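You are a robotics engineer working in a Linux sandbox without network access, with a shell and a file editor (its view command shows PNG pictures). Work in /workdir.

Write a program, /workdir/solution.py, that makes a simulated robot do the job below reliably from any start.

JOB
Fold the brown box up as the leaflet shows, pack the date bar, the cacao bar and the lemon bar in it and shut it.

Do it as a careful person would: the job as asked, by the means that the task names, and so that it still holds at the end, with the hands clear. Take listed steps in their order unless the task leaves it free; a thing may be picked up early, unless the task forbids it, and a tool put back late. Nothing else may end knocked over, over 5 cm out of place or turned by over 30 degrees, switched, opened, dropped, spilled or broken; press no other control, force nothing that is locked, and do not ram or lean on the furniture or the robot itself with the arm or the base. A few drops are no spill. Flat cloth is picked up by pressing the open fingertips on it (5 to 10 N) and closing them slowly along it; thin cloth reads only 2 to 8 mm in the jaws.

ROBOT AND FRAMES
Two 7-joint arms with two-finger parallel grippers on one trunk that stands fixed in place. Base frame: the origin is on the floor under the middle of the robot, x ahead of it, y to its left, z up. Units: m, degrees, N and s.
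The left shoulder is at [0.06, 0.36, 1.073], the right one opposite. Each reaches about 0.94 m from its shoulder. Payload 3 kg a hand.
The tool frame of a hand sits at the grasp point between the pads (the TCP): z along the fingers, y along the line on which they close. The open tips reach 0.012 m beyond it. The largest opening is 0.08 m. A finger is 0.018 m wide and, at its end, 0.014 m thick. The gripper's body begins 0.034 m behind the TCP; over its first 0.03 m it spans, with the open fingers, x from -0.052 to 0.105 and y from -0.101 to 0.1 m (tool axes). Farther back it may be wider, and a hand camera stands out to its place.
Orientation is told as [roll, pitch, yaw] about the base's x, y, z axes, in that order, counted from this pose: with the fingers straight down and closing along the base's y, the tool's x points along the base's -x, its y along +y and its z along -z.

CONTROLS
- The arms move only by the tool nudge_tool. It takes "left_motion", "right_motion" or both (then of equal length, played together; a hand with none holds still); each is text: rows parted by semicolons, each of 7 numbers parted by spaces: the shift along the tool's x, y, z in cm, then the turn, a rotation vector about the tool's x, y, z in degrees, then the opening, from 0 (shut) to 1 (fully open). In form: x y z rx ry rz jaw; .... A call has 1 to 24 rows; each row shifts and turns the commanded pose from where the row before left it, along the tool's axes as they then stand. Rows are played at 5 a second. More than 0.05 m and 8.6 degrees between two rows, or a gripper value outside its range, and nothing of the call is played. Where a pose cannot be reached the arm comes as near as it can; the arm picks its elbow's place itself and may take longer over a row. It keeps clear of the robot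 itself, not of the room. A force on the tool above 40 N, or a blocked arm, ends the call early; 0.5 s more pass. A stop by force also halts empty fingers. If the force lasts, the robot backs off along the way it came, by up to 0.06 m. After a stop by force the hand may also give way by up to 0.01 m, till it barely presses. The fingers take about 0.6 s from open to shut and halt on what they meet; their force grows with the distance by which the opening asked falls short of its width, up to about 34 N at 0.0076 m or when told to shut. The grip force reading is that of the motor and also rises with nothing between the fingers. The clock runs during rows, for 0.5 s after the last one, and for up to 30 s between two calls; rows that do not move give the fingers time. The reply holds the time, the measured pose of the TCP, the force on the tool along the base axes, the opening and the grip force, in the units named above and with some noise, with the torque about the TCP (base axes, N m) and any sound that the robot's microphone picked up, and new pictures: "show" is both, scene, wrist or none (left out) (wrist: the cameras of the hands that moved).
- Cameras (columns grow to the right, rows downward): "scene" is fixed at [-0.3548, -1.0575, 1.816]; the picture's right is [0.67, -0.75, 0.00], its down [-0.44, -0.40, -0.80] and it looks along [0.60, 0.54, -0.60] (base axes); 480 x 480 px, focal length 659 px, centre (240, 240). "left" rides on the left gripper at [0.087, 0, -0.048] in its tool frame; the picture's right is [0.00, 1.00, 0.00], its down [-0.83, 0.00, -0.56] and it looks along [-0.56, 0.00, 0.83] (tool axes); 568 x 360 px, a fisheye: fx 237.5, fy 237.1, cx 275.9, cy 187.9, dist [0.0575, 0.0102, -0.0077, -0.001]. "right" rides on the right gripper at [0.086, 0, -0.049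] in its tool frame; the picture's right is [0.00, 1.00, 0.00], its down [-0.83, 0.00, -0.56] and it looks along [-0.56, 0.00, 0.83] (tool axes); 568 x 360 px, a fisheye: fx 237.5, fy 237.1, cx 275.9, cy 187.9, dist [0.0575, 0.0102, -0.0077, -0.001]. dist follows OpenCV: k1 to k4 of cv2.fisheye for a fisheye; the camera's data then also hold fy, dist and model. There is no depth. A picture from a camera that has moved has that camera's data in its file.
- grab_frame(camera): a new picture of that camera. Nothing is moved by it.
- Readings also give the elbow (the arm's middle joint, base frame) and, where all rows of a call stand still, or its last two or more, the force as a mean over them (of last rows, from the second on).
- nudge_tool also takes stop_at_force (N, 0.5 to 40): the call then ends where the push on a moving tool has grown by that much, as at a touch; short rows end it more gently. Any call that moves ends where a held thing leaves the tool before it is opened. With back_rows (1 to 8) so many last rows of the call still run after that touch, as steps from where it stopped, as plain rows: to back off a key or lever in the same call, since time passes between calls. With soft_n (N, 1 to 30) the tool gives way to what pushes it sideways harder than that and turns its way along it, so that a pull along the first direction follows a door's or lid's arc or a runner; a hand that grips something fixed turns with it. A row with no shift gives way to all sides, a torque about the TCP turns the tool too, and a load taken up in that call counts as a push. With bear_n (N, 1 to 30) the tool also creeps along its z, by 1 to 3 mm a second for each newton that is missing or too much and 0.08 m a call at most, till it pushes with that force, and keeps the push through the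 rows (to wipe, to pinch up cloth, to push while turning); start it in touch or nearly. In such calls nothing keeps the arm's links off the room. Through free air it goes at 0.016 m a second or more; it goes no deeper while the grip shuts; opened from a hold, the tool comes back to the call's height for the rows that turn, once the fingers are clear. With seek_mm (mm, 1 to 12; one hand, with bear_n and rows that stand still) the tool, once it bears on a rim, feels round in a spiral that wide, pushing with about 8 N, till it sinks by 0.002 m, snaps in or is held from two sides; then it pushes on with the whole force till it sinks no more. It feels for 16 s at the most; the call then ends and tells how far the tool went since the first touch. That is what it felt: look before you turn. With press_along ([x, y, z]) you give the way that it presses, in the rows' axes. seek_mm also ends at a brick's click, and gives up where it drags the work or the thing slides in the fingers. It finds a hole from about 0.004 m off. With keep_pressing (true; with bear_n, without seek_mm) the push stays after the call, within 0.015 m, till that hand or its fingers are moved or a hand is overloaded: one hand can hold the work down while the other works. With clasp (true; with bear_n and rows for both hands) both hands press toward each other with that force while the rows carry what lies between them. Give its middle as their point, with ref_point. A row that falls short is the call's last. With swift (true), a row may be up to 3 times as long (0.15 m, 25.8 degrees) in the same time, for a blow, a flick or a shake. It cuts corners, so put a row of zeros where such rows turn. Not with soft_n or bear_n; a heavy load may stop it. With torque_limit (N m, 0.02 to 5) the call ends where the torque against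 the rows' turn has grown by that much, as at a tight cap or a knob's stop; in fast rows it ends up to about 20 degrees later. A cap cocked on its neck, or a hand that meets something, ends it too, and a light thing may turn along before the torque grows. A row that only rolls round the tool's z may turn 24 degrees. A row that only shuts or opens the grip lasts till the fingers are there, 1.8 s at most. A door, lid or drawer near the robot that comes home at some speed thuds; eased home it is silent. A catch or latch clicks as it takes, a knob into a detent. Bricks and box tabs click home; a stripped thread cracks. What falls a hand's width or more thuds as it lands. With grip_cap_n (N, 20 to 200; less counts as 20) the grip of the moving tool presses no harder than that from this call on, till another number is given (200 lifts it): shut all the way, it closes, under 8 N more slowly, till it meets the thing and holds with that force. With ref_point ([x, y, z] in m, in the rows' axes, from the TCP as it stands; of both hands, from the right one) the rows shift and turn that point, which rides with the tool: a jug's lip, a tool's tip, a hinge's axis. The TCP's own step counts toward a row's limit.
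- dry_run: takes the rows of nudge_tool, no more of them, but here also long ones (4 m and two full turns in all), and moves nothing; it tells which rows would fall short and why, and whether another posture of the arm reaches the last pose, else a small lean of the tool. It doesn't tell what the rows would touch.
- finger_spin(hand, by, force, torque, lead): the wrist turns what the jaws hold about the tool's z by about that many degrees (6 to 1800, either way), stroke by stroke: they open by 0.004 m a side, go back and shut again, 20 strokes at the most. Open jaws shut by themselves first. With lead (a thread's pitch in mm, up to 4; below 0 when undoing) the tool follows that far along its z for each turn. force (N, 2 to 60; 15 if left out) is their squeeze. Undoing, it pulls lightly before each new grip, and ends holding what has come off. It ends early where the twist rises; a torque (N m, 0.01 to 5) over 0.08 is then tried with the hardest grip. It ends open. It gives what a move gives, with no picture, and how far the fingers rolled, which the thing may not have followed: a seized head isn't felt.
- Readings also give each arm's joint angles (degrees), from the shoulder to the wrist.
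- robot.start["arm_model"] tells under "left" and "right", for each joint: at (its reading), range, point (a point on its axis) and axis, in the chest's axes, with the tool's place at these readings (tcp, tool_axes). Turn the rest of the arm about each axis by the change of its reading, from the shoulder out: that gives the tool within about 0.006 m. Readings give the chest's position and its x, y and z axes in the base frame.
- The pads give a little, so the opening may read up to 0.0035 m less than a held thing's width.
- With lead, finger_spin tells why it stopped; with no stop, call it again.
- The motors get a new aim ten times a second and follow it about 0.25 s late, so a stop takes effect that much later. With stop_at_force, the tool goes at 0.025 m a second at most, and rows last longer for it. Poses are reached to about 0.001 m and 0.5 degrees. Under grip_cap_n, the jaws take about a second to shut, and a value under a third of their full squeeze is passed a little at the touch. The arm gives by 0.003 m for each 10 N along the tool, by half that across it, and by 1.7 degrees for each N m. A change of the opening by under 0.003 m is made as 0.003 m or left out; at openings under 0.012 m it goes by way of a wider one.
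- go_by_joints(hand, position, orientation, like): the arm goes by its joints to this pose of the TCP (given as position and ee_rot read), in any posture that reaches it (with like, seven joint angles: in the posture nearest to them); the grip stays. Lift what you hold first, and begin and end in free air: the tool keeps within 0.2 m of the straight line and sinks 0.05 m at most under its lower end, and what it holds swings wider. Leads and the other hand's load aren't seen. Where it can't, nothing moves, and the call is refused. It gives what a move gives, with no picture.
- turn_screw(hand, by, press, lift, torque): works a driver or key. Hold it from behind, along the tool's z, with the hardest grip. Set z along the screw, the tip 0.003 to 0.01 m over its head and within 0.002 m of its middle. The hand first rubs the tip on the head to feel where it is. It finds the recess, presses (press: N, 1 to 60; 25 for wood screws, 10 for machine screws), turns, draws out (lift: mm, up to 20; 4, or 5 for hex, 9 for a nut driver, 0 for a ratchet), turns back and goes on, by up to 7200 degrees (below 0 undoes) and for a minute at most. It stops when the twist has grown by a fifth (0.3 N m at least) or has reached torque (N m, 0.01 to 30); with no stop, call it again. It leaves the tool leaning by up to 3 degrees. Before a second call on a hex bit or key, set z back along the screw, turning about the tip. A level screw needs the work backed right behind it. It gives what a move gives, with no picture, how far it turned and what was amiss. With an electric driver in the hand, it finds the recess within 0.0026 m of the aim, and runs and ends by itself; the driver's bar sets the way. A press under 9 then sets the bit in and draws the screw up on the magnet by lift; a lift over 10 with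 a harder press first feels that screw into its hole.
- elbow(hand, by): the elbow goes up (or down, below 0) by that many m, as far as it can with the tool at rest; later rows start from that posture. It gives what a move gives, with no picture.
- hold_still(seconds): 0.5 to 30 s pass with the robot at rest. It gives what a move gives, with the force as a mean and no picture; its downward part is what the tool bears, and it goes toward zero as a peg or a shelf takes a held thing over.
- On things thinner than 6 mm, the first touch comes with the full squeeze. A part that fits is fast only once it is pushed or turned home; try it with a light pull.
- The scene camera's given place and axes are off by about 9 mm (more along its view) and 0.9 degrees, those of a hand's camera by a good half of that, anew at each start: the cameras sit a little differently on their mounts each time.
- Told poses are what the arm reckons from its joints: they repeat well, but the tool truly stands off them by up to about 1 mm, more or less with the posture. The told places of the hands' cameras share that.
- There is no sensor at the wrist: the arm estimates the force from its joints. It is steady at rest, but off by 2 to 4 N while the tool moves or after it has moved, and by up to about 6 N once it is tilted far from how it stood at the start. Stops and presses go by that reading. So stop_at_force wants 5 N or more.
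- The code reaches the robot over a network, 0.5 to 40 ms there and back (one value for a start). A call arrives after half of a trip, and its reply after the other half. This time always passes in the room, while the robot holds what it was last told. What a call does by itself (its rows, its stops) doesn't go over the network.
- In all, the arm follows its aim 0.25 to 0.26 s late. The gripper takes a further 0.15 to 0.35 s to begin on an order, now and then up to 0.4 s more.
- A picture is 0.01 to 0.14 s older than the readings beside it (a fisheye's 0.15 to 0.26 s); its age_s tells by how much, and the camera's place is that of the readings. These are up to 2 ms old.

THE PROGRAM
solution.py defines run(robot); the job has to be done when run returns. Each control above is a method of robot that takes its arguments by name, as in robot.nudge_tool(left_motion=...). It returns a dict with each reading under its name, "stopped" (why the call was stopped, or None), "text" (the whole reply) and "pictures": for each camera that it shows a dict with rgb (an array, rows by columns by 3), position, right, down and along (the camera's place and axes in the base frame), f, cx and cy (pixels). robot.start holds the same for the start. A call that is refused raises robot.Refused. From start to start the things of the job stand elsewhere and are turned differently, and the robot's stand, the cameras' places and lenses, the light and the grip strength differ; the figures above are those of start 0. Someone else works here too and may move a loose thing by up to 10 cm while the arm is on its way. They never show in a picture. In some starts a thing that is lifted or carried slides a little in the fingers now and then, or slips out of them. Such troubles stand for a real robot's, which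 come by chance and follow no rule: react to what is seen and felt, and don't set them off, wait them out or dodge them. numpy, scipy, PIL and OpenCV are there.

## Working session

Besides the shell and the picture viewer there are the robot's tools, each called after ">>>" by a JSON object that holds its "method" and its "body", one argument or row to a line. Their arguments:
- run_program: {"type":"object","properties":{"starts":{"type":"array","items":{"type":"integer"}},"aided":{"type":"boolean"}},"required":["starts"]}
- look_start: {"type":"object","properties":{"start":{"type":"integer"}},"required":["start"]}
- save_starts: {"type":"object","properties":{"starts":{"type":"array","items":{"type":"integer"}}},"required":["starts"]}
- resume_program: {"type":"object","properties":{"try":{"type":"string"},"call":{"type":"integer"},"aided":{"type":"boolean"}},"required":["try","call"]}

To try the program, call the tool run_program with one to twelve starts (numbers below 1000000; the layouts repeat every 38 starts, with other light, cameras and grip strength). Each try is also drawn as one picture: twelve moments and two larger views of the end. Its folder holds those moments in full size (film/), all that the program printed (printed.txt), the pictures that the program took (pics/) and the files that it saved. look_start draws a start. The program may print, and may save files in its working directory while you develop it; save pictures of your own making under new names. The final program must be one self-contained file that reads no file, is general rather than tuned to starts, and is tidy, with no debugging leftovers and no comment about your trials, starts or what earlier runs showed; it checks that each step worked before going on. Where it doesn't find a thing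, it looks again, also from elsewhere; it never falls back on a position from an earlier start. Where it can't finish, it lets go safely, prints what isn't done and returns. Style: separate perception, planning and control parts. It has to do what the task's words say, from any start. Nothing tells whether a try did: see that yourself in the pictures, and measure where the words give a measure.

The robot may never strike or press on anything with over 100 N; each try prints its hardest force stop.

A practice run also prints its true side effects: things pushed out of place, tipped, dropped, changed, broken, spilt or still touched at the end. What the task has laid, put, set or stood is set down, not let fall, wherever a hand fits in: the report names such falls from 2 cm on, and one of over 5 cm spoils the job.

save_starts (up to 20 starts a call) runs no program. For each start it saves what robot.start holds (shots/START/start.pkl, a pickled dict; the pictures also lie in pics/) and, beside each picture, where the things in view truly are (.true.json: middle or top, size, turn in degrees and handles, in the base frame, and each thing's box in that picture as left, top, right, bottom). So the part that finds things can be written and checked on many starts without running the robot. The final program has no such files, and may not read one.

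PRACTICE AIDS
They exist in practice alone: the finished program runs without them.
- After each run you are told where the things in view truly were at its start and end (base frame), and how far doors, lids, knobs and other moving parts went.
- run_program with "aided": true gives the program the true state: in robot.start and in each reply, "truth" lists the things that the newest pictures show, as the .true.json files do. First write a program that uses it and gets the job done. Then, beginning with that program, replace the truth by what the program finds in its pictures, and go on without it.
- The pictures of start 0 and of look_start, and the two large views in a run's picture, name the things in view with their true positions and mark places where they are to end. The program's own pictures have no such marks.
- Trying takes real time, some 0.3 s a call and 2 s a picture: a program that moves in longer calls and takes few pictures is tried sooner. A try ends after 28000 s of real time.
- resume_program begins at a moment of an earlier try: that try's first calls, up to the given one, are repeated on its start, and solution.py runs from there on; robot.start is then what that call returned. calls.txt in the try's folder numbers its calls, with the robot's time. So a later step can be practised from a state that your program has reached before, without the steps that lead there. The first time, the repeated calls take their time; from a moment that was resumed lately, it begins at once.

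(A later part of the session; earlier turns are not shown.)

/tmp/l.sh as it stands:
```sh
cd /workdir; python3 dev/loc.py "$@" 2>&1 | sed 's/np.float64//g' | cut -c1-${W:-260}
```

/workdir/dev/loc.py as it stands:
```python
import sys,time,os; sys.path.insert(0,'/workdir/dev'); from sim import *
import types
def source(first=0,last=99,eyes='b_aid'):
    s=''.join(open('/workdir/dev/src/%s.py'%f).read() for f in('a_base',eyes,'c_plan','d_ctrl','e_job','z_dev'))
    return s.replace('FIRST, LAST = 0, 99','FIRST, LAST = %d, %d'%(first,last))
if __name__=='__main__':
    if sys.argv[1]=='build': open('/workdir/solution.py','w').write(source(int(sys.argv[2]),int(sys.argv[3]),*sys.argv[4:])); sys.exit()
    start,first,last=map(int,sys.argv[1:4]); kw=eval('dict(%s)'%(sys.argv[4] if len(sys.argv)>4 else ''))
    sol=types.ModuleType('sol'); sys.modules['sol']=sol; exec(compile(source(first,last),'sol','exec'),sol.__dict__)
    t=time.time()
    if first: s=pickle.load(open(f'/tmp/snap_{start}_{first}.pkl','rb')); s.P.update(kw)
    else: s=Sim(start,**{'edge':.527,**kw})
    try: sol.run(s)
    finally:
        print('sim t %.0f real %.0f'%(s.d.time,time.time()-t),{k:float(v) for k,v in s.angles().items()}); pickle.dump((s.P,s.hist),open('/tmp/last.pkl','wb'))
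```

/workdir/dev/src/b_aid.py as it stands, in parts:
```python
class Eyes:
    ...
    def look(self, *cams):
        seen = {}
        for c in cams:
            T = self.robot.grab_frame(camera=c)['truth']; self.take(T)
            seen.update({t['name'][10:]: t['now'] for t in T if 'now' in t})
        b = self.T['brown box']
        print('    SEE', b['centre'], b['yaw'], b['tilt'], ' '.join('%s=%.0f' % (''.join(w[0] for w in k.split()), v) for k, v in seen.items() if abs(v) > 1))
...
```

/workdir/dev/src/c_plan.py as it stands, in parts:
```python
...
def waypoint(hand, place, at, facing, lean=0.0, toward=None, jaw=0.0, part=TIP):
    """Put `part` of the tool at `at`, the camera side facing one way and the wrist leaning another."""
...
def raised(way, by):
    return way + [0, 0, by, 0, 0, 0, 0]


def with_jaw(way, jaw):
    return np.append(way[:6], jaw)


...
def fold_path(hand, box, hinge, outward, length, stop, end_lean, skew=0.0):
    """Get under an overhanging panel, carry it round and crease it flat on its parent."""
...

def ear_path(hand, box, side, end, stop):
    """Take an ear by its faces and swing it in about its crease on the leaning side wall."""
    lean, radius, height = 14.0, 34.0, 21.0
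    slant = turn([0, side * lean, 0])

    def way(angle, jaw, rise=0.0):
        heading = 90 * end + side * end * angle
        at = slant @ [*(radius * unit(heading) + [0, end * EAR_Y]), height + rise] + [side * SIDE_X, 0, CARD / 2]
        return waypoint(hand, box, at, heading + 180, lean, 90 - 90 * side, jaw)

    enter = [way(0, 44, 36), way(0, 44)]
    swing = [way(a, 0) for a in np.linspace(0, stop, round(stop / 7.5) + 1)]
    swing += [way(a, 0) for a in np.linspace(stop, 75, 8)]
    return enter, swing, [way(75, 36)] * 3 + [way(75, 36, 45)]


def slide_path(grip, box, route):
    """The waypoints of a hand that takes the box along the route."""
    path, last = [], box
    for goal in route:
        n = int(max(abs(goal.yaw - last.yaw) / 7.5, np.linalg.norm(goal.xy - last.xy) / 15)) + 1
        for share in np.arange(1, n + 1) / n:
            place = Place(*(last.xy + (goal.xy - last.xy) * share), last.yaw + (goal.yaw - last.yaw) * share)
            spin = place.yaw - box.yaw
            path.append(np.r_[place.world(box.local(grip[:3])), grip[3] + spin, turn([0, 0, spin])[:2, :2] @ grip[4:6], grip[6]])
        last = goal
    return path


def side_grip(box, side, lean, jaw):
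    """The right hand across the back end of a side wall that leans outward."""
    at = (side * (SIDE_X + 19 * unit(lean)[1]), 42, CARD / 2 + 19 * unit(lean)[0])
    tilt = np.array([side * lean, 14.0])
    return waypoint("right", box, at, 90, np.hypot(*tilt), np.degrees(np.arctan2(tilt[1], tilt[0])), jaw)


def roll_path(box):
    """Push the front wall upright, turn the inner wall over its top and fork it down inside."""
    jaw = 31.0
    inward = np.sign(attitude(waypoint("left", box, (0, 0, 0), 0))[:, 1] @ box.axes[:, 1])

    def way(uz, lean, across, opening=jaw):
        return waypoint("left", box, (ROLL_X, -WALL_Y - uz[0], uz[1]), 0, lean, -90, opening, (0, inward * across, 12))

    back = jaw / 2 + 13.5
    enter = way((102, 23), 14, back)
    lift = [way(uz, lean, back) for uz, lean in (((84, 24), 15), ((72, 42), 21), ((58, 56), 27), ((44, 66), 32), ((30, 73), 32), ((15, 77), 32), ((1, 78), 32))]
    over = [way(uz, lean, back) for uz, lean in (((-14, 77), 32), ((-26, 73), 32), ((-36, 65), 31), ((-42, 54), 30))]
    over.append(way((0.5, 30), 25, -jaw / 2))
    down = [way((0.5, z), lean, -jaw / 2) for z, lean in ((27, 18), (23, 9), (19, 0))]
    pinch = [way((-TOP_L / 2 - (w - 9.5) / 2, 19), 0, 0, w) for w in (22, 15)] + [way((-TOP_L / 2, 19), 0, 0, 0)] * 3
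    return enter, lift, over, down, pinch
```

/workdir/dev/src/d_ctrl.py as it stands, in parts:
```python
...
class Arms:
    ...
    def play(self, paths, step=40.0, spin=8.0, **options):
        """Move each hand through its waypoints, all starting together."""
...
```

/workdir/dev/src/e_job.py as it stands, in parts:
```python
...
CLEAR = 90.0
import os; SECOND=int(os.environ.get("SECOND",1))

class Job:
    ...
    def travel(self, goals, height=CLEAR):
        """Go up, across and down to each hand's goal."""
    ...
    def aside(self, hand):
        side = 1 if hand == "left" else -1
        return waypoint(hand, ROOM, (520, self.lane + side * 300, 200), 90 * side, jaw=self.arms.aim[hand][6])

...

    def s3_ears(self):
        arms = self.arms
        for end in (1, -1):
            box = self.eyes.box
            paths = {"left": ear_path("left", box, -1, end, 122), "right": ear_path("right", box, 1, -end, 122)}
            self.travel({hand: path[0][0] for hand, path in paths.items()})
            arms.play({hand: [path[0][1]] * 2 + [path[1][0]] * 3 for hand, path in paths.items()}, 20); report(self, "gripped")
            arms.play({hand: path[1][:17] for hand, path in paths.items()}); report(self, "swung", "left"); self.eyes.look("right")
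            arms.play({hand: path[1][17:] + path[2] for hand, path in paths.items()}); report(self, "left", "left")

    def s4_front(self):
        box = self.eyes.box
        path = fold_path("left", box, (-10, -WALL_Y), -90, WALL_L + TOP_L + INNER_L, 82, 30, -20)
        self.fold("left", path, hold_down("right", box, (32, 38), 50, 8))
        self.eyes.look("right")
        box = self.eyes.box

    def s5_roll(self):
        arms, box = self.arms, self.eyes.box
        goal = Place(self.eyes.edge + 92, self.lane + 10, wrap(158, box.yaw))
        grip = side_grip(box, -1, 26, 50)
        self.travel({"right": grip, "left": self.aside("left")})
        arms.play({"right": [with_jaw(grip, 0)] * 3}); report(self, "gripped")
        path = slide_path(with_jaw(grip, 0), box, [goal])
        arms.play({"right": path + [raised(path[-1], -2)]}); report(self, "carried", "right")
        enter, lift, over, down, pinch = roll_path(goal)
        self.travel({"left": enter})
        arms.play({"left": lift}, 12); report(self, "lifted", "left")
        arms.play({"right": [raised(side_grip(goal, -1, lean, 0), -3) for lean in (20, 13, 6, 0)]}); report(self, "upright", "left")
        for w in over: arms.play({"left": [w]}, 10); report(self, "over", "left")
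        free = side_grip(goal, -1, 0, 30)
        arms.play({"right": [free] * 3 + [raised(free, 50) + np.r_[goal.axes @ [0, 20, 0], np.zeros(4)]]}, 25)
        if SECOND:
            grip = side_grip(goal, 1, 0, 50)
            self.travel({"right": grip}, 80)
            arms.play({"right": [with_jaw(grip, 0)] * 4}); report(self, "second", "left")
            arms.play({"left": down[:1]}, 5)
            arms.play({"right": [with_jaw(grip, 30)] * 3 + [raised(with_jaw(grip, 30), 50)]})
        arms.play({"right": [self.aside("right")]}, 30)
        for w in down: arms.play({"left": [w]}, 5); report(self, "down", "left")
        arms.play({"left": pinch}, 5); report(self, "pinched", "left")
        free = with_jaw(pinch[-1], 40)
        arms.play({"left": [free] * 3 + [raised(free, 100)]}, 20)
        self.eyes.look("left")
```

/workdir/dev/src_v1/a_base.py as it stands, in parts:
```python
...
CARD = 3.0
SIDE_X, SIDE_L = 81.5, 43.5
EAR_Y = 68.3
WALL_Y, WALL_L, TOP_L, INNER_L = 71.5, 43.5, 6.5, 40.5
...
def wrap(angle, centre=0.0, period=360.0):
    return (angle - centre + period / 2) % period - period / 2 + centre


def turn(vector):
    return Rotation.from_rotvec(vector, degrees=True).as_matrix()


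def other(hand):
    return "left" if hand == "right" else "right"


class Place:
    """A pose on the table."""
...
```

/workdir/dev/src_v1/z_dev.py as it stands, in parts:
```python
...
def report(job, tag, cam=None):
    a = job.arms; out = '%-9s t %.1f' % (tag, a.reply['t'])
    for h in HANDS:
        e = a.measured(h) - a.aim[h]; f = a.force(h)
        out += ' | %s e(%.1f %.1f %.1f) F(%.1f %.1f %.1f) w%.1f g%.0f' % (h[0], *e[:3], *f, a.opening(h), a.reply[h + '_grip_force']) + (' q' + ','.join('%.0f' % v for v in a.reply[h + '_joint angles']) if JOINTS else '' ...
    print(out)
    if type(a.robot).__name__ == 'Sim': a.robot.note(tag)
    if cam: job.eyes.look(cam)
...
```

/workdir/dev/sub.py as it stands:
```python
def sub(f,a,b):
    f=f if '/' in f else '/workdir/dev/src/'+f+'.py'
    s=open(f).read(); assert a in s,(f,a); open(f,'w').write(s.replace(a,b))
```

View /workdir/start0/pics/000_scene.png

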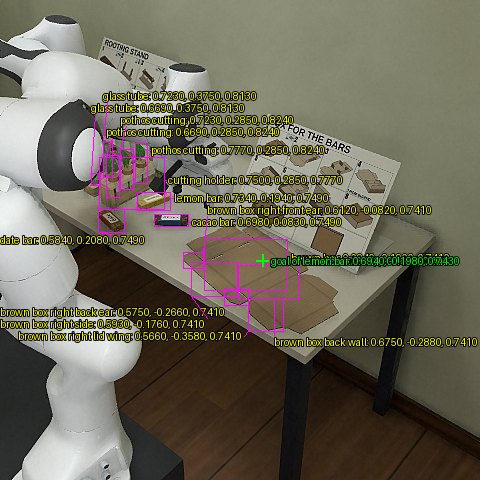

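View /workdir/runs/016_start1/film.png

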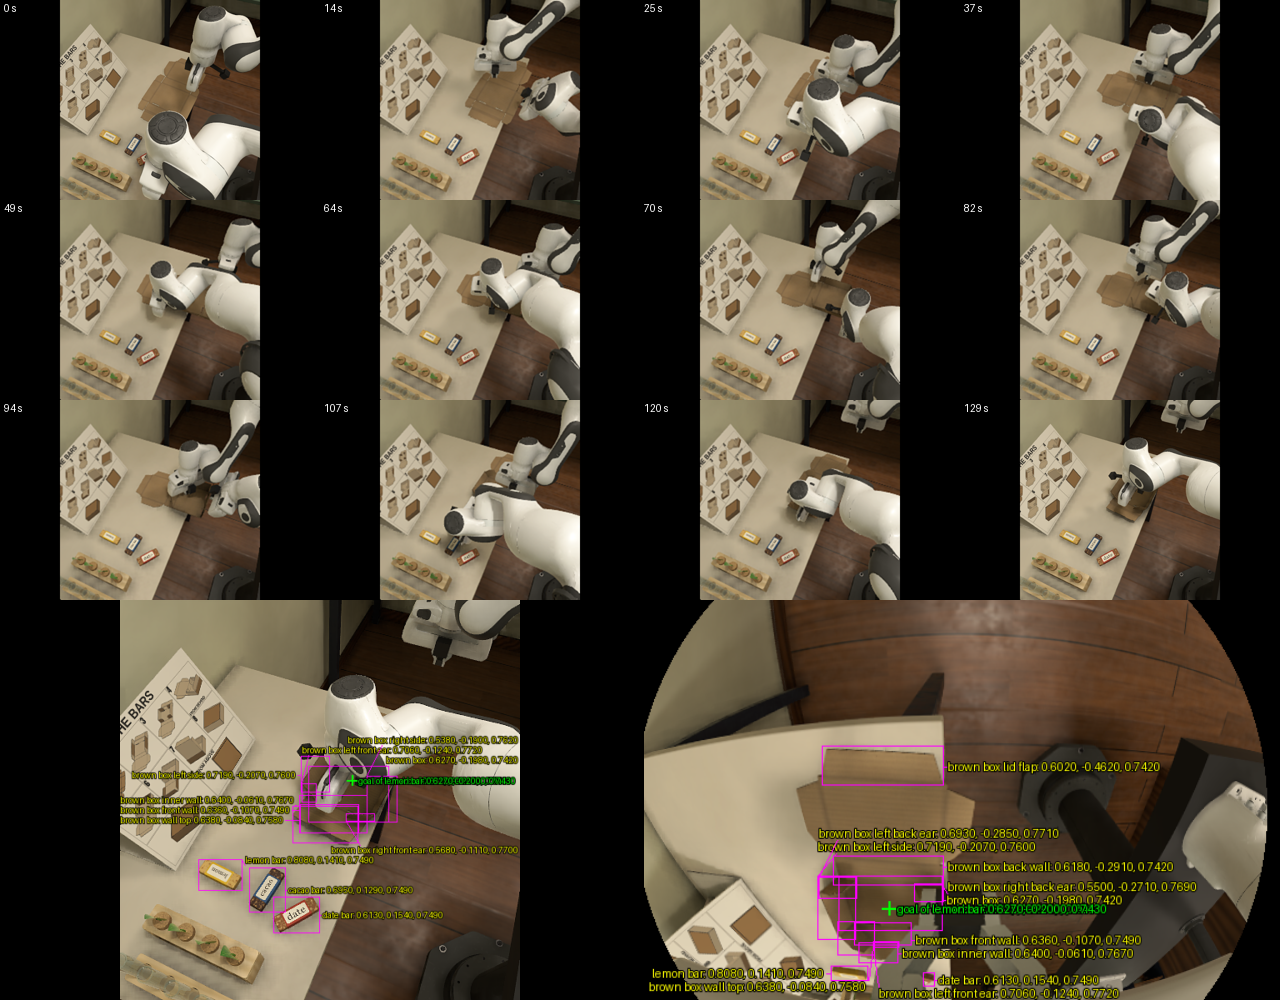

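```bash
cd /workdir && cat runs/016_start1/printed.txt | cut -c1-220; ls runs/004_start26/pics
```

```text
== s0_drag
pressed   t 5.6 | l e(-0.4 0.4 -0.5) F(-0.3 1.7 0.0) w80.0 g0 | r e(0.2 -0.1 5.9) F(-4.4 -2.0 15.8) w80.0 g0
dragged   t 8.5 | l e(-0.1 0.4 -0.7) F(-0.9 1.4 -0.3) w80.0 g0 | r e(2.7 -0.2 5.9) F(4.1 -0.8 11.2) w80.0 g0
    SEE [0.616, -0.188, 0.742] 176.0 0 
== s1_side
entered   t 17.0 | l e(0.3 0.6 -1.0) F(-0.5 0.6 -1.7) w0.0 g34 | r e(0.8 -0.4 8.8) F(-7.3 -0.9 19.6) w0.0 g32
lifted    t 18.8 | l e(-1.3 1.3 -1.1) F(-4.5 4.1 -2.6) w0.0 g35 | r e(4.1 -1.0 8.9) F(1.2 -1.6 18.6) w0.0 g32
over      t 20.3 | l e(-2.9 -0.5 1.2) F(-8.1 2.6 2.0) w0.0 g34 | r e(4.2 -1.0 9.0) F(1.4 -1.4 18.4) w0.0 g32
    SEE [0.622, -0.189, 0.741] 175.0 0 rs=136 rfe=-2 lbe=2 rbe=-2
    SEE [0.622, -0.189, 0.741] 175.0 0 rs=68 lbe=2 rfe=-1 rbe=-1
gripped   t 27.8 | l e(-0.6 0.2 -0.6) F(-1.2 0.4 -0.7) w0.0 g34 | r e(-0.2 -0.7 1.0) F(-1.0 -2.0 2.4) w2.5 g44
carried   t 31.2 | l e(-0.7 0.3 -0.5) F(-0.7 0.3 -0.6) w0.0 g33 | r e(0.2 -0.6 0.9) F(-3.4 -1.3 5.8) w2.5 g44
    SEE [0.535, -0.201, 0.741] -90.0 0 rs=68 rbe=-1 rfe=-1
== s2_side
entered   t 40.3 | l e(-0.6 1.5 -0.3) F(0.0 2.8 0.3) w0.0 g34 | r e(0.6 -0.1 8.9) F(-5.3 -0.8 19.7) w0.0 g31
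lifted    t 42.0 | l e(-0.5 2.5 -0.8) F(0.0 5.3 -2.2) w0.0 g34 | r e(1.5 -1.5 8.9) F(-2.8 -2.9 18.0) w0.0 g31
over      t 43.5 | l e(-0.4 3.7 0.5) F(-1.9 11.6 2.5) w0.0 g34 | r e(1.9 -2.2 8.7) F(-1.9 -4.8 18.1) w0.0 g31
    SEE [0.536, -0.204, 0.741] -89.0 0 ls=137 lfe=-4 rs=68 rbe=-1 lbe=-4 rfe=-1
    SEE [0.536, -0.204, 0.741] -88.0 0 rs=68 ls=68 rbe=-1 rfe=-1
== s3_ears
gripped   t 52.4 | l e(-1.2 -1.0 -0.0) F(-2.2 -1.8 -0.4) w2.5 g44 | r e(0.6 0.9 1.4) F(1.5 1.6 2.8) w2.5 g44
swung     t 60.0 | l e(1.7 1.8 0.1) F(4.1 5.9 -1.5) w2.5 g44 | r e(-1.3 -0.8 0.7) F(-5.2 -5.5 2.1) w2.3 g44
    SEE [0.538, -0.2, 0.742] -88.0 0 rfe=122 lbe=122 ls=77 rs=77 rbe=-1
    SEE [0.538, -0.2, 0.742] -88.0 0 rfe=122 lbe=122 ls=77 rs=77 rbe=-1
left      t 63.6 | l e(-0.8 -1.1 -0.3) F(-0.4 1.2 -1.3) w36.5 g0 | r e(-0.0 1.2 -0.0) F(1.7 -2.3 0.7) w36.3 g0
    SEE [0.536, -0.199, 0.742] -89.0 0 lbe=62 rfe=62 rs=68 ls=68 rbe=-1
gripped   t 70.3 | l e(-0.8 -1.1 -0.6) F(-1.0 0.9 -0.4) w2.7 g44 | r e(-0.1 0.9 1.0) F(-0.3 0.2 0.6) w2.7 g44
swung     t 78.0 | l e(-0.8 -1.3 0.5) F(-3.6 4.1 -0.8) w2.7 g44 | r e(-0.2 1.6 1.2) F(2.2 -4.8 0.0) w2.7 g44
    SEE [0.535, -0.198, 0.743] -89.0 1 rbe=122 lfe=122 rs=75 ls=78 rfe=62 lbe=62
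    SEE [0.535, -0.198, 0.743] -89.0 1 rbe=122 lfe=122 rs=75 ls=78 rfe=62 lbe=62
left      t 81.6 | l e(0.1 -1.0 0.1) F(-1.2 0.7 -1.5) w35.5 g0 | r e(-1.3 2.9 1.4) F(-0.9 -2.2 0.1) w35.5 g0
    SEE [0.536, -0.197, 0.742] -89.0 0 lfe=62 rbe=62 ls=69 rs=68 rfe=62 lbe=62
== s4_front
entered   t 88.9 | l e(-0.9 -1.7 0.6) F(-0.9 1.9 -1.7) w0.0 g34 | r e(0.0 2.8 8.7) F(-5.6 -3.7 21.6) w0.0 g34
lifted    t 91.7 | l e(-1.1 -1.8 -0.2) F(-2.2 1.7 -3.1) w0.0 g34 | r e(0.6 2.7 9.0) F(-4.1 -3.1 20.7) w0.0 g34
over      t 93.0 | l e(-1.6 -1.6 0.3) F(-3.3 0.7 -1.7) w0.0 g34 | r e(0.8 2.8 9.0) F(-3.3 -2.6 20.7) w0.0 g34
    SEE [0.537, -0.197, 0.741] -89.0 0 iw=6 wt=7 fw=86 rbe=62 rs=60 lfe=88 rfe=88 lbe=62 ls=61
  > left hand out of reach, approached as far as the arm can: row 2 (row 2: the arm would meet the other arm; short by 0.014 m and 0.0 degrees)
    SEE [0.537, -0.196, 0.741] -89.0 0 iw=4 wt=5 rbe=62 rs=60 fw=82 lfe=85 rfe=85 lbe=62 ls=61
== s5_roll
gripped   t 100.3 | l e(-0.4 0.1 0.0) F(-1.0 0.6 -1.6) w0.0 g34 | r e(-1.0 2.8 2.9) F(-0.3 -0.6 4.7) w2.7 g44
carried   t 103.6 | l e(-0.7 0.3 0.2) F(0.0 1.0 0.0) w0.0 g34 | r e(0.7 1.4 6.1) F(-2.4 -4.8 13.2) w2.7 g44
    SEE [0.625, -0.211, 0.741] 175.0 0 rs=89 rbe=61 rfe=69 fw=9 lbe=61 ls=61 iw=1 lfe=61
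lifted    t 110.6 | l e(1.1 0.8 -0.7) F(0.3 2.6 -0.1) w31.0 g0 | r e(0.9 1.6 6.0) F(-1.5 -2.9 12.4) w2.7 g44
    SEE [0.625, -0.211, 0.741] 175.0 0 rs=89 iw=1 rbe=61 fw=8 rfe=69 lfe=61 lbe=61 ls=61
over      t 111.5 | l e(1.4 1.3 -0.8) F(0.9 2.3 -1.4) w31.0 g0 | r e(0.9 1.6 6.0) F(-1.8 -3.2 13.9) w2.7 g44
    SEE [0.625, -0.211, 0.741] 175.0 0 rs=89 iw=1 rbe=61 rfe=69 fw=8 lfe=61 lbe=61 ls=61
over      t 112.5 | l e(1.2 1.5 -0.4) F(-0.2 2.4 0.6) w31.0 g0 | r e(0.9 1.6 6.0) F(-1.6 -2.9 12.4) w2.7 g44
    SEE [0.625, -0.211, 0.741] 175.0 0 rs=89 rfe=69 fw=8 rbe=61 iw=1 lfe=61 ls=61 lbe=61
over      t 113.5 | l e(1.0 0.5 -0.6) F(0.3 1.2 -0.3) w31.0 g0 | r e(0.9 1.7 6.0) F(-2.2 -3.2 14.4) w2.7 g44
    SEE [0.625, -0.211, 0.741] 175.0 0 rs=89 rfe=69 fw=8 rbe=61 iw=1 lfe=61 ls=61 lbe=61
over      t 114.4 | l e(0.9 1.2 -0.3) F(0.8 1.2 0.8) w31.0 g0 | r e(0.9 1.7 6.0) F(-1.7 -2.9 13.3) w2.7 g44
    SEE [0.625, -0.211, 0.741] 175.0 0 rs=89 rfe=69 fw=8 rbe=61 iw=1 lfe=61 ls=61 lbe=61
over      t 115.2 | l e(1.4 0.9 -0.3) F(-0.2 -0.3 -0.5) w31.0 g0 | r e(0.9 1.7 6.0) F(-2.4 -3.3 13.8) w2.7 g44
    SEE [0.625, -0.211, 0.741] 175.0 0 rs=89 rfe=69 fw=8 iw=1 rbe=61 lfe=61 ls=61 lbe=61
down      t 121.0 | l e(1.4 1.6 -0.8) F(-0.3 0.6 0.4) w31.0 g0 | r e(-1.7 2.7 0.9) F(0.3 -0.5 1.5) w0.0 g34
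    SEE [0.627, -0.212, 0.742] 175.0 0 fw=21 rfe=62 iw=1 lfe=61 rs=68 ls=61 rbe=61 lbe=61
down      t 122.7 | l e(1.7 0.6 -1.7) F(0.8 1.7 1.3) w31.0 g0 | r e(-1.5 2.9 0.7) F(0.2 -1.6 2.0) w0.0 g34
    SEE [0.627, -0.212, 0.742] 175.0 0 fw=20 rfe=62 iw=1 lfe=61 rs=68 ls=61 rbe=61 lbe=61
down      t 123.6 | l e(1.5 1.5 -1.2) F(-0.7 1.5 1.4) w31.0 g0 | r e(-1.5 2.8 0.8) F(0.4 -0.5 1.7) w0.0 g34
    SEE [0.627, -0.211, 0.742] 175.0 0 fw=19 rfe=62 iw=1 lfe=61 rs=68 ls=61 rbe=61 lbe=61
pinched   t 126.1 | l e(1.7 2.0 -0.1) F(-1.1 -0.5 -0.7) w0.0 g34 | r e(-1.5 2.8 0.7) F(0.5 -0.5 1.7) w0.0 g34
    SEE [0.627, -0.21, 0.742] 175.0 0 fw=20 iw=1 rfe=62 lfe=61 rs=68 ls=61 rbe=61 lbe=61
    SEE [0.627, -0.198, 0.742] 175.0 0 rfe=62 iw=1 fw=20 lfe=61 rs=68 ls=61 rbe=61 lbe=61
000_left.json
000_left.png
000_right.json
000_right.png
000_scene.json
000_scene.png
003_right.json
003_right.png
007_right.json
007_right.png
010_right.json
010_right.png
014_right.json
014_right.png
017_right.json
017_right.png
021_right.json
021_right.png
024_right.json
024_right.png
027_right.json
027_right.png
032_right.json
032_right.png
036_right.json
036_right.png
039_right.json
039_right.png
046_right.json
046_right.png
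047_left.json
047_left.png
050_right.json
050_right.png
054_right.json
054_right.png
055_scene.json
055_scene.png
```

```bash
cd /workdir && cp -r dev/src dev/src_v2 && cat dev/sub.py && python3 - <<'E'
import sys,re; sys.path.insert(0,'dev')
s=open('dev/src/c_plan.py').read()
a=s.index('def ear_path'); b=s.index('def slide_path')
s=s[:a]+'''def astride(hand, box, side, at, lean, jaw, facing, back=0.0):
    """Jaws across a side wall that leans outward; `at` is (inward, along the box, up the wall)."""
    point = turn([0, side * lean, 0]) @ [-side * at[0], at[1], at[2]] + [side * SIDE_X, 0, CARD / 2]
    return waypoint(hand, box, point, facing, np.hypot(lean, back), np.degrees(np.arctan2(back, side * lean)), jaw)


def ear_path(hand, box, side, end, facing):
    """Sweep an ear round with one finger, then pinch it flat on the side wall."""
    def way(inward, along, lean, jaw=44.0, up=22.0):
        return astride(hand, box, side, (inward, end * (EAR_Y - along), up), lean, jaw, facing)

    enter = [way(-62, -38, 6, up=60), way(-62, -38, 6)]
    sweep = [way(*p) for p in ((-34, -40, 8), (-15, -32, 11), (-3, -15, 14), (1, 5, 14), (1, 24, 14))]
    pinch = [way(1, 24, 14, 0)] * 4
    leave = [way(1, 24, 14)] * 3 + [way(3, 0, 14), way(3, -22, 14), way(3, -22, 14, up=60)]
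    return enter, sweep, pinch, leave


'''+s[b:]
open('dev/src/c_plan.py','w').write(s)
s=open('dev/src/e_job.py').read()
a=s.index('    def s3_ears'); b=s.index('    def s4_front')
s=s[:a]+'''    def s3_ears(self):
        arms = self.arms
        facing = {"left": FL, "right": FR}
        for end in (-1, 1):
            box = self.eyes.box
            first = ear_path("right", box, 1, end, facing["right"])
            second = ear_path("left", box, -1, -end, facing["left"])
            over, grip = (astride("left", box, -1, (0, -end * 42, up), 14, 44, facing["left"]) for up in (65, 22))
            self.travel({"right": first[0][0], "left": over})
            arms.play({"right": first[0][1:], "left": [grip] * 2 + [with_jaw(grip, 0)] * 4}, 20); report(self, "gripped")
            arms.play({"right": first[1]}, 10); report(self, "swept", "left")
            arms.play({"right": first[2]}); report(self, "pinched", "left")
            arms.play({"left": [grip] * 3 + [over] + second[0]}, 25)
            arms.play({"left": second[1]}, 10); report(self, "swept", "left")
            arms.play({"left": second[2]}); report(self, "pinched", "left")
            arms.play({"right": first[3], "left": second[3]}, 15); report(self, "left", "left")

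'''+s[b:]
s=s.replace('import os; SECOND','import os; FL=float(os.environ.get("FL",270)); FR=float(os.environ.get("FR",270)); SECOND')
open('dev/src/e_job.py','w').write(s)
E
ls /tmp/snap_*; time bash /tmp/l.sh 1 3 3
```

```text
def sub(f,a,b):
    f=f if '/' in f else '/workdir/dev/src/'+f+'.py'
    s=open(f).read(); assert a in s,(f,a); open(f,'w').write(s.replace(a,b))
/tmp/snap_1_0.pkl
/tmp/snap_1_1.pkl
/tmp/snap_1_2.pkl
/tmp/snap_1_3.pkl
/tmp/snap_1_4.pkl
/tmp/snap_1_5.pkl
/tmp/snap_1_6.pkl
/tmp/snap_1_7.pkl
/tmp/snap_3_0.pkl
/tmp/snap_3_1.pkl
/tmp/snap_3_2.pkl
== s3_ears
gripped   t 49.0 | l e(0.1 -0.4 0.8) F(-0.3 0.2 1.2) w3.0 g32 | r e(-0.1 -0.1 -0.0) F(-0.1 0.5 1.1) w44.0 g0
swept     t 51.9 | l e(1.0 0.2 0.8) F(1.3 0.9 1.3) w3.0 g32 | r e(-1.0 -0.1 -0.3) F(-2.1 0.2 -0.2) w44.0 g0
    SEE [(0.5386), (-0.1896), (0.7415)] -89.4 0.0 rs=63 ls=76 rfe=139 lfe=-1 lbe=-1
pinched   t 53.2 | l e(0.8 0.3 0.8) F(0.8 0.8 1.3) w3.0 g32 | r e(-0.5 -0.6 0.2) F(-1.7 -0.5 0.3) w4.0 g34
    SEE [(0.5379), (-0.1893), (0.7415)] -89.7 0.0 rs=76 ls=76 rfe=178 lfe=-1 lbe=-1
swept     t 58.8 | l e(0.7 -0.0 0.6) F(1.9 -0.2 1.3) w44.0 g0 | r e(-0.9 -0.1 0.1) F(-2.1 0.1 0.0) w4.0 g34
    SEE [(0.5376), (-0.1888), (0.7415)] -89.7 0.2 rs=76 ls=65 rfe=178 lfe=-1 lbe=142
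pinched   t 60.1 | l e(0.4 0.6 0.5) F(0.6 0.8 0.9) w4.1 g34 | r e(-0.5 -0.4 0.1) F(-1.7 -0.3 0.2) w4.0 g34
    SEE [(0.5382), (-0.1892), (0.7415)] -89.9 0.1 rs=76 ls=76 rfe=178 lfe=-1 lbe=178
left      t 62.6 | l e(-0.1 0.1 -0.3) F(0.4 -0.2 -0.3) w44.0 g0 | r e(-0.2 -0.1 -0.2) F(0.2 -0.0 -1.3) w44.0 g0
    SEE [(0.5387), (-0.1896), (0.7415)] -82.3 0.0 rs=63 ls=64 rfe=90 lfe=-1 lbe=90
gripped   t 67.3 | l e(0.0 -0.3 0.4) F(-0.4 0.4 1.6) w3.0 g32 | r e(0.4 -0.2 0.4) F(-0.5 0.1 1.9) w44.0 g0
swept     t 70.2 | l e(-0.9 -0.2 0.5) F(-1.7 0.5 2.2) w3.0 g32 | r e(1.2 0.0 1.0) F(1.5 -0.2 0.1) w44.0 g0
    SEE [(0.5386), (-0.19), (0.7418)] -82.1 1.7 rs=65 ls=76 rfe=90 lfe=-1 rbe=141 lbe=90
pinched   t 71.5 | l e(-0.4 -0.2 0.6) F(-0.8 0.2 2.4) w3.0 g32 | r e(0.7 -0.3 0.9) F(0.9 -0.3 0.5) w4.0 g34
    SEE [(0.5392), (-0.1899), (0.7418)] -82.0 1.6 rs=76 ls=76 rfe=90 lfe=-1 rbe=178 lbe=90
swept     t 77.1 | l e(-0.8 -0.2 -0.0) F(-2.5 -1.2 0.4) w44.0 g0 | r e(1.1 -0.2 0.7) F(1.7 -0.3 -0.1) w4.1 g34
    SEE [(0.5404), (-0.1891), (0.7419)] -82.8 1.0 rs=76 ls=65 rfe=90 lfe=139 rbe=178 lbe=90
pinched   t 78.4 | l e(-0.7 0.2 0.3) F(-2.5 -0.8 1.0) w4.0 g34 | r e(1.2 -0.5 0.4) F(1.9 -0.3 -0.5) w4.0 g34
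    SEE [(0.5399), (-0.1899), (0.7418)] -82.3 1.0 rs=76 ls=76 rfe=90 lfe=178 rbe=178 lbe=90
left      t 80.9 | l e(-0.1 0.1 -0.2) F(0.0 -0.2 -1.0) w44.0 g0 | r e(0.3 -0.1 0.2) F(-0.6 0.5 -0.9) w44.0 g0
    SEE [(0.5382), (-0.1893), (0.7415)] -90.2 0.1 rs=65 ls=64 rfe=90 lfe=90 rbe=90 lbe=90
   -- hand gap (35, 63.5, 'left_body', 'right_body') arm gap (82, 42.9, (6, 4), '21,31,24,122,33,13,-82', '2,29,11,130,1,18,-77') touch {} maxF 15
sim t 81 real 6 {'right side': 64.7, 'left side': 64.2, 'right front ear': 89.8, 'left front ear': 90.3, 'right back ear': 90.3, 'left back ear': 90.1, 'front wall': -0.1, 'wall top': -0.0, 'inner wall': -0.0, 'back wall': -0.2, 'lid': 0.1, 'right lid wing': 0
real	0m7.026s
user	0m6.910s
sys	0m0.136s
```

```bash
cd /workdir && python3 - <<'E'
import sys,re; sys.path.insert(0,'dev')
from sub import sub
sub('c_plan','way(-62, -38, 6, up=60), way(-62, -38, 6)','way(-68, -38, 6, up=60), way(-68, -38, 6, up=24)')
s=open('dev/src/c_plan.py').read()
a=s.index('def side_grip'); b=s.index('def roll_path')
s=s[:a]+'''def side_grip(hand, box, side, end, lean=18.0, jaw=50.0, up=20.0):
    """A hold on a side wall near one end, the wrist leaning out past that end."""
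    return astride(hand, box, side, (0, end * 42, up), lean, jaw, FACING[hand], end * BACK)


import os; FACING = {"left": float(os.environ.get("FL",270)), "right": float(os.environ.get("FR",90))}; BACK=float(os.environ.get("BACK",12))
'''+s[b:]
s=s.replace('def ear_path(hand, box, side, end, facing):','def ear_path(hand, box, side, end):').replace('up), lean, jaw, facing)','up), lean, jaw, FACING[hand])')
open('dev/src/c_plan.py','w').write(s)
s=open('dev/src/e_job.py').read()
a=s.index('    def s3_ears'); b=s.index('    def s5_roll')
s=s[:a]+'''    def s3_ears(self):
        arms = self.arms
        for side, end in ((1, -1), (-1, 1), (1, 1), (-1, -1)):
            box = self.eyes.box
            worker = "right" if side > 0 else "left"
            holder = other(worker)
            enter, sweep, pinch, leave = ear_path(worker, box, side, end)
            over, grip = side_grip(holder, box, -side, -end, up=65), side_grip(holder, box, -side, -end)
            self.travel({worker: enter[0], holder: over})
            arms.play({worker: enter[1:], holder: [grip] * 2 + [with_jaw(grip, 0)] * 4}, 20); report(self, "gripped")
            arms.play({worker: sweep}, 10); report(self, "swept", "left")
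            arms.play({worker: pinch}); report(self, "pinched", "left")
            arms.play({worker: leave}, 15)
            if (side, end) != (-1, -1):
                arms.play({holder: [grip] * 3 + [over]}, 25); report(self, "left", "left")

    def s4_front(self):
        arms, box = self.arms, self.eyes.box
        enter, lift, over, leave = fold_path("left", box, (-10, -WALL_Y), -90, WALL_L + TOP_L + INNER_L, 86, 30, -20)
        self.travel({"left": raised(enter[0], 10)})
        arms.play({"left": enter, "right": [raised(arms.aim["right"], -2)]}, 7); report(self, "entered", "left")
        arms.play({"left": lift}, 10); report(self, "lifted", "left")
        arms.play({"left": over}, 12); report(self, "over", "left")
        arms.play({"left": leave}, 25)
        self.eyes.look("right")

'''+s[b:]
s=s.replace('FL=float(os.environ.get("FL",270)); FR=float(os.environ.get("FR",270)); ','')
open('dev/src/e_job.py','w').write(s)
E
time bash /tmp/l.sh 1 3 4
```

```text
== s3_ears
gripped   t 49.0 | l e(-0.0 -0.4 0.7) F(0.2 0.1 0.9) w3.0 g32 | r e(-0.1 -0.0 -0.1) F(0.1 0.0 0.7) w44.0 g0
swept     t 52.1 | l e(0.9 0.1 0.6) F(1.1 0.8 0.9) w3.0 g32 | r e(-1.1 0.0 -0.3) F(-2.4 0.4 0.2) w44.0 g0
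    SEE [(0.5415), (-0.1909), (0.7415)] -87.5 0.0 rs=66 ls=72 rfe=131 lfe=-1 lbe=-1
pinched   t 53.4 | l e(1.4 1.8 0.6) F(2.2 3.2 1.0) w3.0 g32 | r e(-2.0 -1.2 -0.3) F(-3.9 -2.3 0.1) w3.9 g34
    SEE [(0.5408), (-0.1887), (0.7417)] -88.3 0.1 rs=76 ls=72 rfe=178 lfe=-1 lbe=-1
left      t 57.4 | l e(-0.2 0.1 -0.4) F(-0.4 0.5 -1.0) w50.0 g0 | r e(-0.2 0.0 -0.1) F(0.4 0.3 -1.5) w44.0 g0
    SEE [(0.5405), (-0.1909), (0.7415)] -87.8 0.0 rs=62 ls=66 rfe=90 lfe=-1 lbe=-1
gripped   t 61.5 | l e(0.2 0.2 0.0) F(0.0 -0.1 1.0) w44.0 g0 | r e(0.0 0.3 0.4) F(0.1 0.1 2.5) w3.0 g32
swept     t 64.6 | l e(1.1 0.2 0.6) F(2.2 -0.4 1.0) w44.0 g0 | r e(-0.6 -0.2 0.4) F(-1.3 -0.7 2.7) w3.0 g32
    SEE [(0.5377), (-0.1896), (0.7419)] -86.2 1.9 rs=72 ls=67 rfe=90 lfe=-1 lbe=135
pinched   t 65.9 | l e(1.5 1.5 0.3) F(3.1 1.6 1.0) w3.9 g34 | r e(-0.7 -0.9 0.4) F(-1.7 -1.8 3.2) w3.0 g32
    SEE [(0.5384), (-0.1907), (0.7419)] -86.7 1.9 rs=72 ls=76 rfe=90 lfe=-1 lbe=178
left      t 69.9 | l e(0.3 0.2 0.0) F(1.2 -0.4 -1.2) w44.0 g0 | r e(-0.1 0.1 -0.1) F(-0.1 0.6 -0.1) w50.0 g0
    SEE [(0.5385), (-0.1896), (0.7415)] -86.5 0.1 rs=65 ls=64 rfe=90 lbe=90
gripped   t 74.2 | l e(-0.4 -0.2 -0.1) F(-0.0 0.3 -0.2) w3.0 g32 | r e(0.4 -0.2 0.3) F(0.1 -0.6 1.0) w44.0 g0
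swept     t 77.3 | l e(-1.2 -0.1 0.0) F(-1.2 0.7 0.9) w3.0 g32 | r e(1.4 -0.1 0.9) F(1.6 -0.1 0.6) w44.0 g0
    SEE [(0.5352), (-0.1913), (0.7417)] -88.3 1.5 rs=68 ls=72 rfe=90 rbe=134 lbe=90
pinched   t 78.6 | l e(-1.4 0.8 0.0) F(-1.8 1.8 1.4) w3.0 g32 | r e(2.0 -1.4 0.6) F(3.4 -1.8 0.1) w3.8 g34
    SEE [(0.5359), (-0.19), (0.7418)] -87.7 1.5 rs=76 ls=72 rfe=90 rbe=178 lbe=90
left      t 82.6 | l e(-0.4 0.0 -0.5) F(-0.3 -0.9 -0.6) w50.0 g0 | r e(0.4 -0.1 0.3) F(-0.1 -0.7 -1.3) w44.0 g0
    SEE [(0.5363), (-0.1912), (0.7415)] -88.0 0.2 rs=63 ls=66 rfe=90 rbe=90 lbe=90
gripped   t 86.7 | l e(-0.3 0.2 -0.2) F(0.0 0.0 0.1) w44.0 g0 | r e(-0.0 0.4 0.5) F(0.0 0.1 2.1) w3.0 g32
swept     t 89.8 | l e(-1.2 0.0 -0.4) F(-2.3 -0.3 0.4) w44.0 g0 | r e(1.0 -0.2 0.5) F(1.5 -0.6 1.6) w3.0 g32
    SEE [(0.5407), (-0.1896), (0.7415)] -90.2 0.0 rs=72 ls=66 rfe=90 lfe=132 rbe=90 lbe=90
pinched   t 91.1 | l e(-2.0 1.1 -0.6) F(-3.5 1.8 0.9) w3.9 g34 | r e(1.6 -1.5 0.5) F(3.0 -2.6 1.4) w3.0 g32
    SEE [(0.5401), (-0.1915), (0.7415)] -89.5 0.0 rs=72 ls=76 rfe=90 lfe=178 rbe=90 lbe=90
== s4_front
   -- hand gap (49, 70.5, 'left_body', 'right_body') arm gap (82, 42.9, (6, 4), '21,31,24,122,33,13,-82', '2,29,11,130,1,18,-77') touch {} maxF 15
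entered   t 98.5 | l e(-0.3 -0.3 0.2) F(-1.0 0.0 0.3) w-1.6 g19 | r e(0.4 -0.0 2.4) F(-0.0 -0.3 4.8) w3.0 g32
    SEE [(0.5396), (-0.1897), (0.7415)] -89.9 0.0 rs=72 ls=63 rfe=90 lfe=90 rbe=90 lbe=90
lifted    t 101.2 | l e(-1.2 -0.2 -0.9) F(-2.1 0.9 -1.6) w-1.6 g19 | r e(1.5 0.1 2.5) F(1.7 0.2 4.5) w3.0 g32
    SEE [(0.5409), (-0.1895), (0.7422)] -90.1 0.4 rs=72 ls=63 rfe=90 lfe=90 rbe=90 lbe=90 fw=56 wt=4 iw=3
over      t 102.5 | l e(-1.5 -0.3 -0.7) F(-2.6 0.6 -0.6) w-1.5 g19 | r e(1.5 0.1 2.5) F(1.3 0.1 4.3) w3.0 g32
    SEE [(0.5411), (-0.1893), (0.7418)] -90.2 0.2 rs=72 ls=63 rfe=90 lfe=90 rbe=90 lbe=90 fw=83 wt=4 iw=3
    SEE [(0.5406), (-0.1897), (0.7415)] -89.9 0.0 rs=72 ls=62 rfe=90 lfe=90 rbe=90 lbe=90 fw=39 wt=1 iw=1
   -- hand gap (9,) arm gap (127, 102.1, (6, 5), '83,42,-26,119,11,-9,56', '-11,34,16,120,14,39,-191') touch {} maxF 4
sim t 104 real 9 {'right side': 72.1, 'left side': 62.5, 'right front ear': 89.6, 'left front ear': 90.3, 'right back ear': 90.2, 'left back ear': 89.9, 'front wall': 39.4, 'wall top': 1.4, 'inner wall': 1.4, 'back wall': 0.2, 'lid': -0.1, 'right lid wing': 0.
real	0m9.164s
user	0m9.280s
sys	0m0.086s
```

```bash
cd /workdir && python3 - <<'E'
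import sys,re; sys.path.insert(0,'dev')
from sub import sub
s=open('dev/src/e_job.py').read()
a=s.index('    def s5_roll')
s=s[:a]+'''    def s5_roll(self):
        arms, box = self.arms, self.eyes.box
        goal = Place(self.eyes.edge + 100, self.lane + 10, wrap(GY, box.yaw))
        arms.play({"left": [raised(arms.aim["left"], 40), self.aside("left")]})
        arms.play({"right": [side_grip("right", box, 1, 1, 0, 0, 19)]}, 3, 4)
        path = slide_path(arms.aim["right"], box, [goal])
        arms.play({"right": path + [raised(path[-1], -2)]}); report(self, "carried", "right")
        enter, lift, over, down, pinch = roll_path(goal)
        self.travel({"left": enter})
        arms.play({"left": lift}, 12); report(self, "lifted", "left")
        for w in over[:-1]: arms.play({"left": [w]}, 10); report(self, "over", "left")
        arms.play({"right": [side_grip("right", goal, 1, 1, 0, 30)] * 3 + [side_grip("right", goal, 1, 1, 0, 30, 70)]}, 25); report(self, "freed", "left")
        grip = side_grip("right", goal, -1, 1, 22, 56)
        self.travel({"right": side_grip("right", goal, -1, 1, 22, 56, 65)}, 75)
        arms.play({"right": [grip] + [with_jaw(grip, 0)] * 4}, 20); report(self, "second", "left")
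        arms.play({"right": [side_grip("right", goal, -1, 1, 0, 0, 18)]}, 3, 4); report(self, "upright", "left")
        arms.play({"left": over[-1:]}, 5); report(self, "over", "left")
        arms.play({"right": [side_grip("right", goal, -1, 1, 0, 30)] * 3 + [side_grip("right", goal, -1, 1, 0, 30, 70)]}, 25); report(self, "freed", "left")
        arms.play({"right": [self.aside("right")]}, 30)
        for w in down: arms.play({"left": [w]}, 5); report(self, "down", "left")
        arms.play({"left": pinch}, 5); report(self, "pinched", "left")
        free = with_jaw(pinch[-1], 40)
        arms.play({"left": [free] * 3 + [raised(free, 100)]}, 20)
        self.eyes.look("left")


'''
s=s.replace('SECOND=int(os.environ.get("SECOND",1))','GY=int(os.environ.get("GY",165))')
open('dev/src/e_job.py','w').write(s)
E
time W=200 bash /tmp/l.sh 1 5 5
```

```text
== s5_roll
carried   t 112.7 | l e(0.0 -0.5 0.2) F(-1.1 -0.8 0.3) w-1.6 g19 | r e(0.5 -0.9 3.2) F(-0.4 -1.5 6.7) w3.0 g32
    SEE [(0.6277), (-0.1908), (0.7415)] 165.1 0.0 rs=90 ls=62 rfe=90 lfe=90 rbe=90 lbe=90 fw=37 wt=1 iw=1
lifted    t 119.8 | l e(1.0 1.3 -0.1) F(1.2 3.2 -0.4) w30.9 g1 | r e(0.7 -0.8 3.1) F(-0.2 -1.5 6.1) w3.0 g32
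    SEE [(0.6279), (-0.1912), (0.7415)] 164.8 0.0 rs=90 ls=62 rfe=90 lfe=90 rbe=90 lbe=90 fw=86 wt=3 iw=2
over      t 120.7 | l e(2.1 3.0 0.1) F(2.2 5.6 -0.2) w30.8 g2 | r e(0.5 -1.4 3.1) F(-0.8 -2.2 6.6) w3.0 g32
    SEE [(0.6279), (-0.1923), (0.7415)] 164.5 0.0 rs=90 ls=62 rfe=90 lfe=94 rbe=90 lbe=90 fw=90 wt=12 iw=6
over      t 121.6 | l e(2.4 3.5 -0.1) F(2.9 6.3 0.8) w30.7 g2 | r e(0.4 -2.0 3.1) F(-0.9 -3.4 6.2) w3.0 g32
    SEE [(0.6278), (-0.1932), (0.7416)] 164.2 0.1 rs=90 ls=62 rfe=90 lfe=101 rbe=90 lbe=90 fw=90 wt=32 iw=6
over      t 122.5 | l e(2.5 3.0 1.5) F(2.3 6.1 3.1) w30.8 g2 | r e(0.4 -2.0 3.1) F(-0.8 -3.2 6.3) w3.0 g32
    SEE [(0.6278), (-0.1934), (0.7415)] 164.2 0.0 rs=90 ls=62 rfe=90 lfe=112 rbe=90 lbe=90 fw=90 wt=51 iw=6
over      t 123.4 | l e(3.0 4.1 5.7) F(1.3 9.1 9.6) w30.8 g2 | r e(0.5 -2.2 3.1) F(-0.6 -3.5 6.4) w3.0 g32
    SEE [(0.6279), (-0.1937), (0.7415)] 164.1 0.0 rs=90 ls=65 rfe=90 lfe=129 rbe=90 lbe=90 fw=90 wt=68 iw=6
freed     t 124.9 | l e(2.3 0.7 6.1) F(1.5 3.4 8.5) w31.1 g1 | r e(-0.3 -0.1 -0.3) F(-0.2 -0.3 -1.5) w30.0 g0
    SEE [(0.6271), (-0.1972), (0.7415)] 164.0 0.0 rs=88 ls=66 rfe=90 lfe=126 rbe=90 lbe=90 fw=90 wt=67 iw=5
second    t 129.0 | l e(1.0 -0.9 6.1) F(-0.2 1.1 8.3) w31.2 g2 | r e(0.8 -0.1 -0.0) F(1.2 0.7 -0.2) w3.4 g33
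    SEE [(0.6254), (-0.1988), (0.7415)] 165.2 0.0 rs=88 ls=68 rfe=91 lfe=126 rbe=90 lbe=90 fw=90 wt=67 iw=5
upright   t 130.7 | l e(1.1 -1.0 5.6) F(0.2 0.9 8.1) w31.2 g2 | r e(0.8 -0.1 2.0) F(1.2 0.2 2.6) w3.0 g32
    SEE [(0.6254), (-0.1988), (0.7415)] 165.2 0.0 rs=88 ls=90 rfe=91 lfe=90 rbe=90 lbe=90 fw=90 wt=68 iw=5
over      t 131.4 | l e(0.8 -2.0 6.2) F(-0.6 -2.3 9.2) w31.3 g2 | r e(0.8 -0.1 2.0) F(1.2 -0.2 3.0) w3.0 g32
    SEE [(0.6254), (-0.1988), (0.7415)] 165.2 0.0 rs=88 ls=90 rfe=90 lfe=90 rbe=90 lbe=90 fw=87 wt=80 iw=5
freed     t 132.9 | l e(0.9 -1.7 6.1) F(-0.7 -1.2 9.5) w31.2 g2 | r e(-0.0 -0.1 -0.2) F(-0.4 -0.4 -0.5) w30.0 g0
    SEE [(0.6253), (-0.1987), (0.7415)] 165.2 0.0 rs=88 ls=88 rfe=90 lfe=90 rbe=90 lbe=90 fw=87 wt=80 iw=6
down      t 136.3 | l e(1.1 -1.3 7.2) F(-0.6 1.8 10.3) w31.2 g1 | r e(0.3 -0.2 0.2) F(0.2 0.6 -0.5) w30.0 g0
    SEE [(0.6253), (-0.1987), (0.7415)] 165.2 0.0 rs=89 ls=89 rfe=90 lfe=91 rbe=90 lbe=90 fw=88 wt=92 iw=7
down      t 137.2 | l e(1.7 -0.7 8.1) F(-0.7 1.0 11.2) w31.0 g0 | r e(0.3 -0.2 0.2) F(0.5 0.6 -0.6) w30.0 g0
    SEE [(0.6254), (-0.1987), (0.7415)] 165.2 0.0 rs=90 ls=90 rfe=91 lfe=91 rbe=90 lbe=90 fw=89 wt=96 iw=26
down      t 138.1 | l e(1.4 -2.1 6.2) F(0.7 -1.7 8.1) w31.1 g1 | r e(0.3 -0.2 0.2) F(0.1 0.6 -0.5) w30.0 g0
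    SEE [(0.6254), (-0.1987), (0.7415)] 165.2 0.0 rs=90 ls=90 rfe=90 lfe=90 rbe=90 lbe=90 fw=88 wt=95 iw=46
  > sound: click
pinched   t 139.8 | l e(0.5 -1.9 4.1) F(-0.8 -2.2 4.9) w9.4 g34 | r e(0.3 -0.2 0.2) F(0.2 1.0 -0.5) w30.0 g0
    SEE [(0.6261), (-0.1918), (0.7415)] 165.0 0.0 rs=89 ls=89 rfe=90 lfe=90 rbe=90 lbe=89 fw=90 wt=90 iw=90
    SEE [(0.6261), (-0.1918), (0.7415)] 165.0 0.0 rs=89 ls=89 rfe=90 lfe=90 rbe=90 lbe=89 fw=90 wt=90 iw=90
   -- hand gap (1, 125.4, 'left_body', 'right_block') arm gap (62, 131.0, (5, 4), '37,60,-2,69,35,46,-2', '11,41,-2,106,26,29,-88') touch {} maxF 13
sim t 142 real 7 {'right side': 89.1, 'left side': 89.1, 'right front ear': 89.8, 'left front ear': 89.8, 'right back ear': 89.6, 'left back ear': 89.3, 'front wall': 89.6, 'wall top': 89.9, 'inner wa
real	0m7.937s
user	0m8.025s
sys	0m0.070s
```

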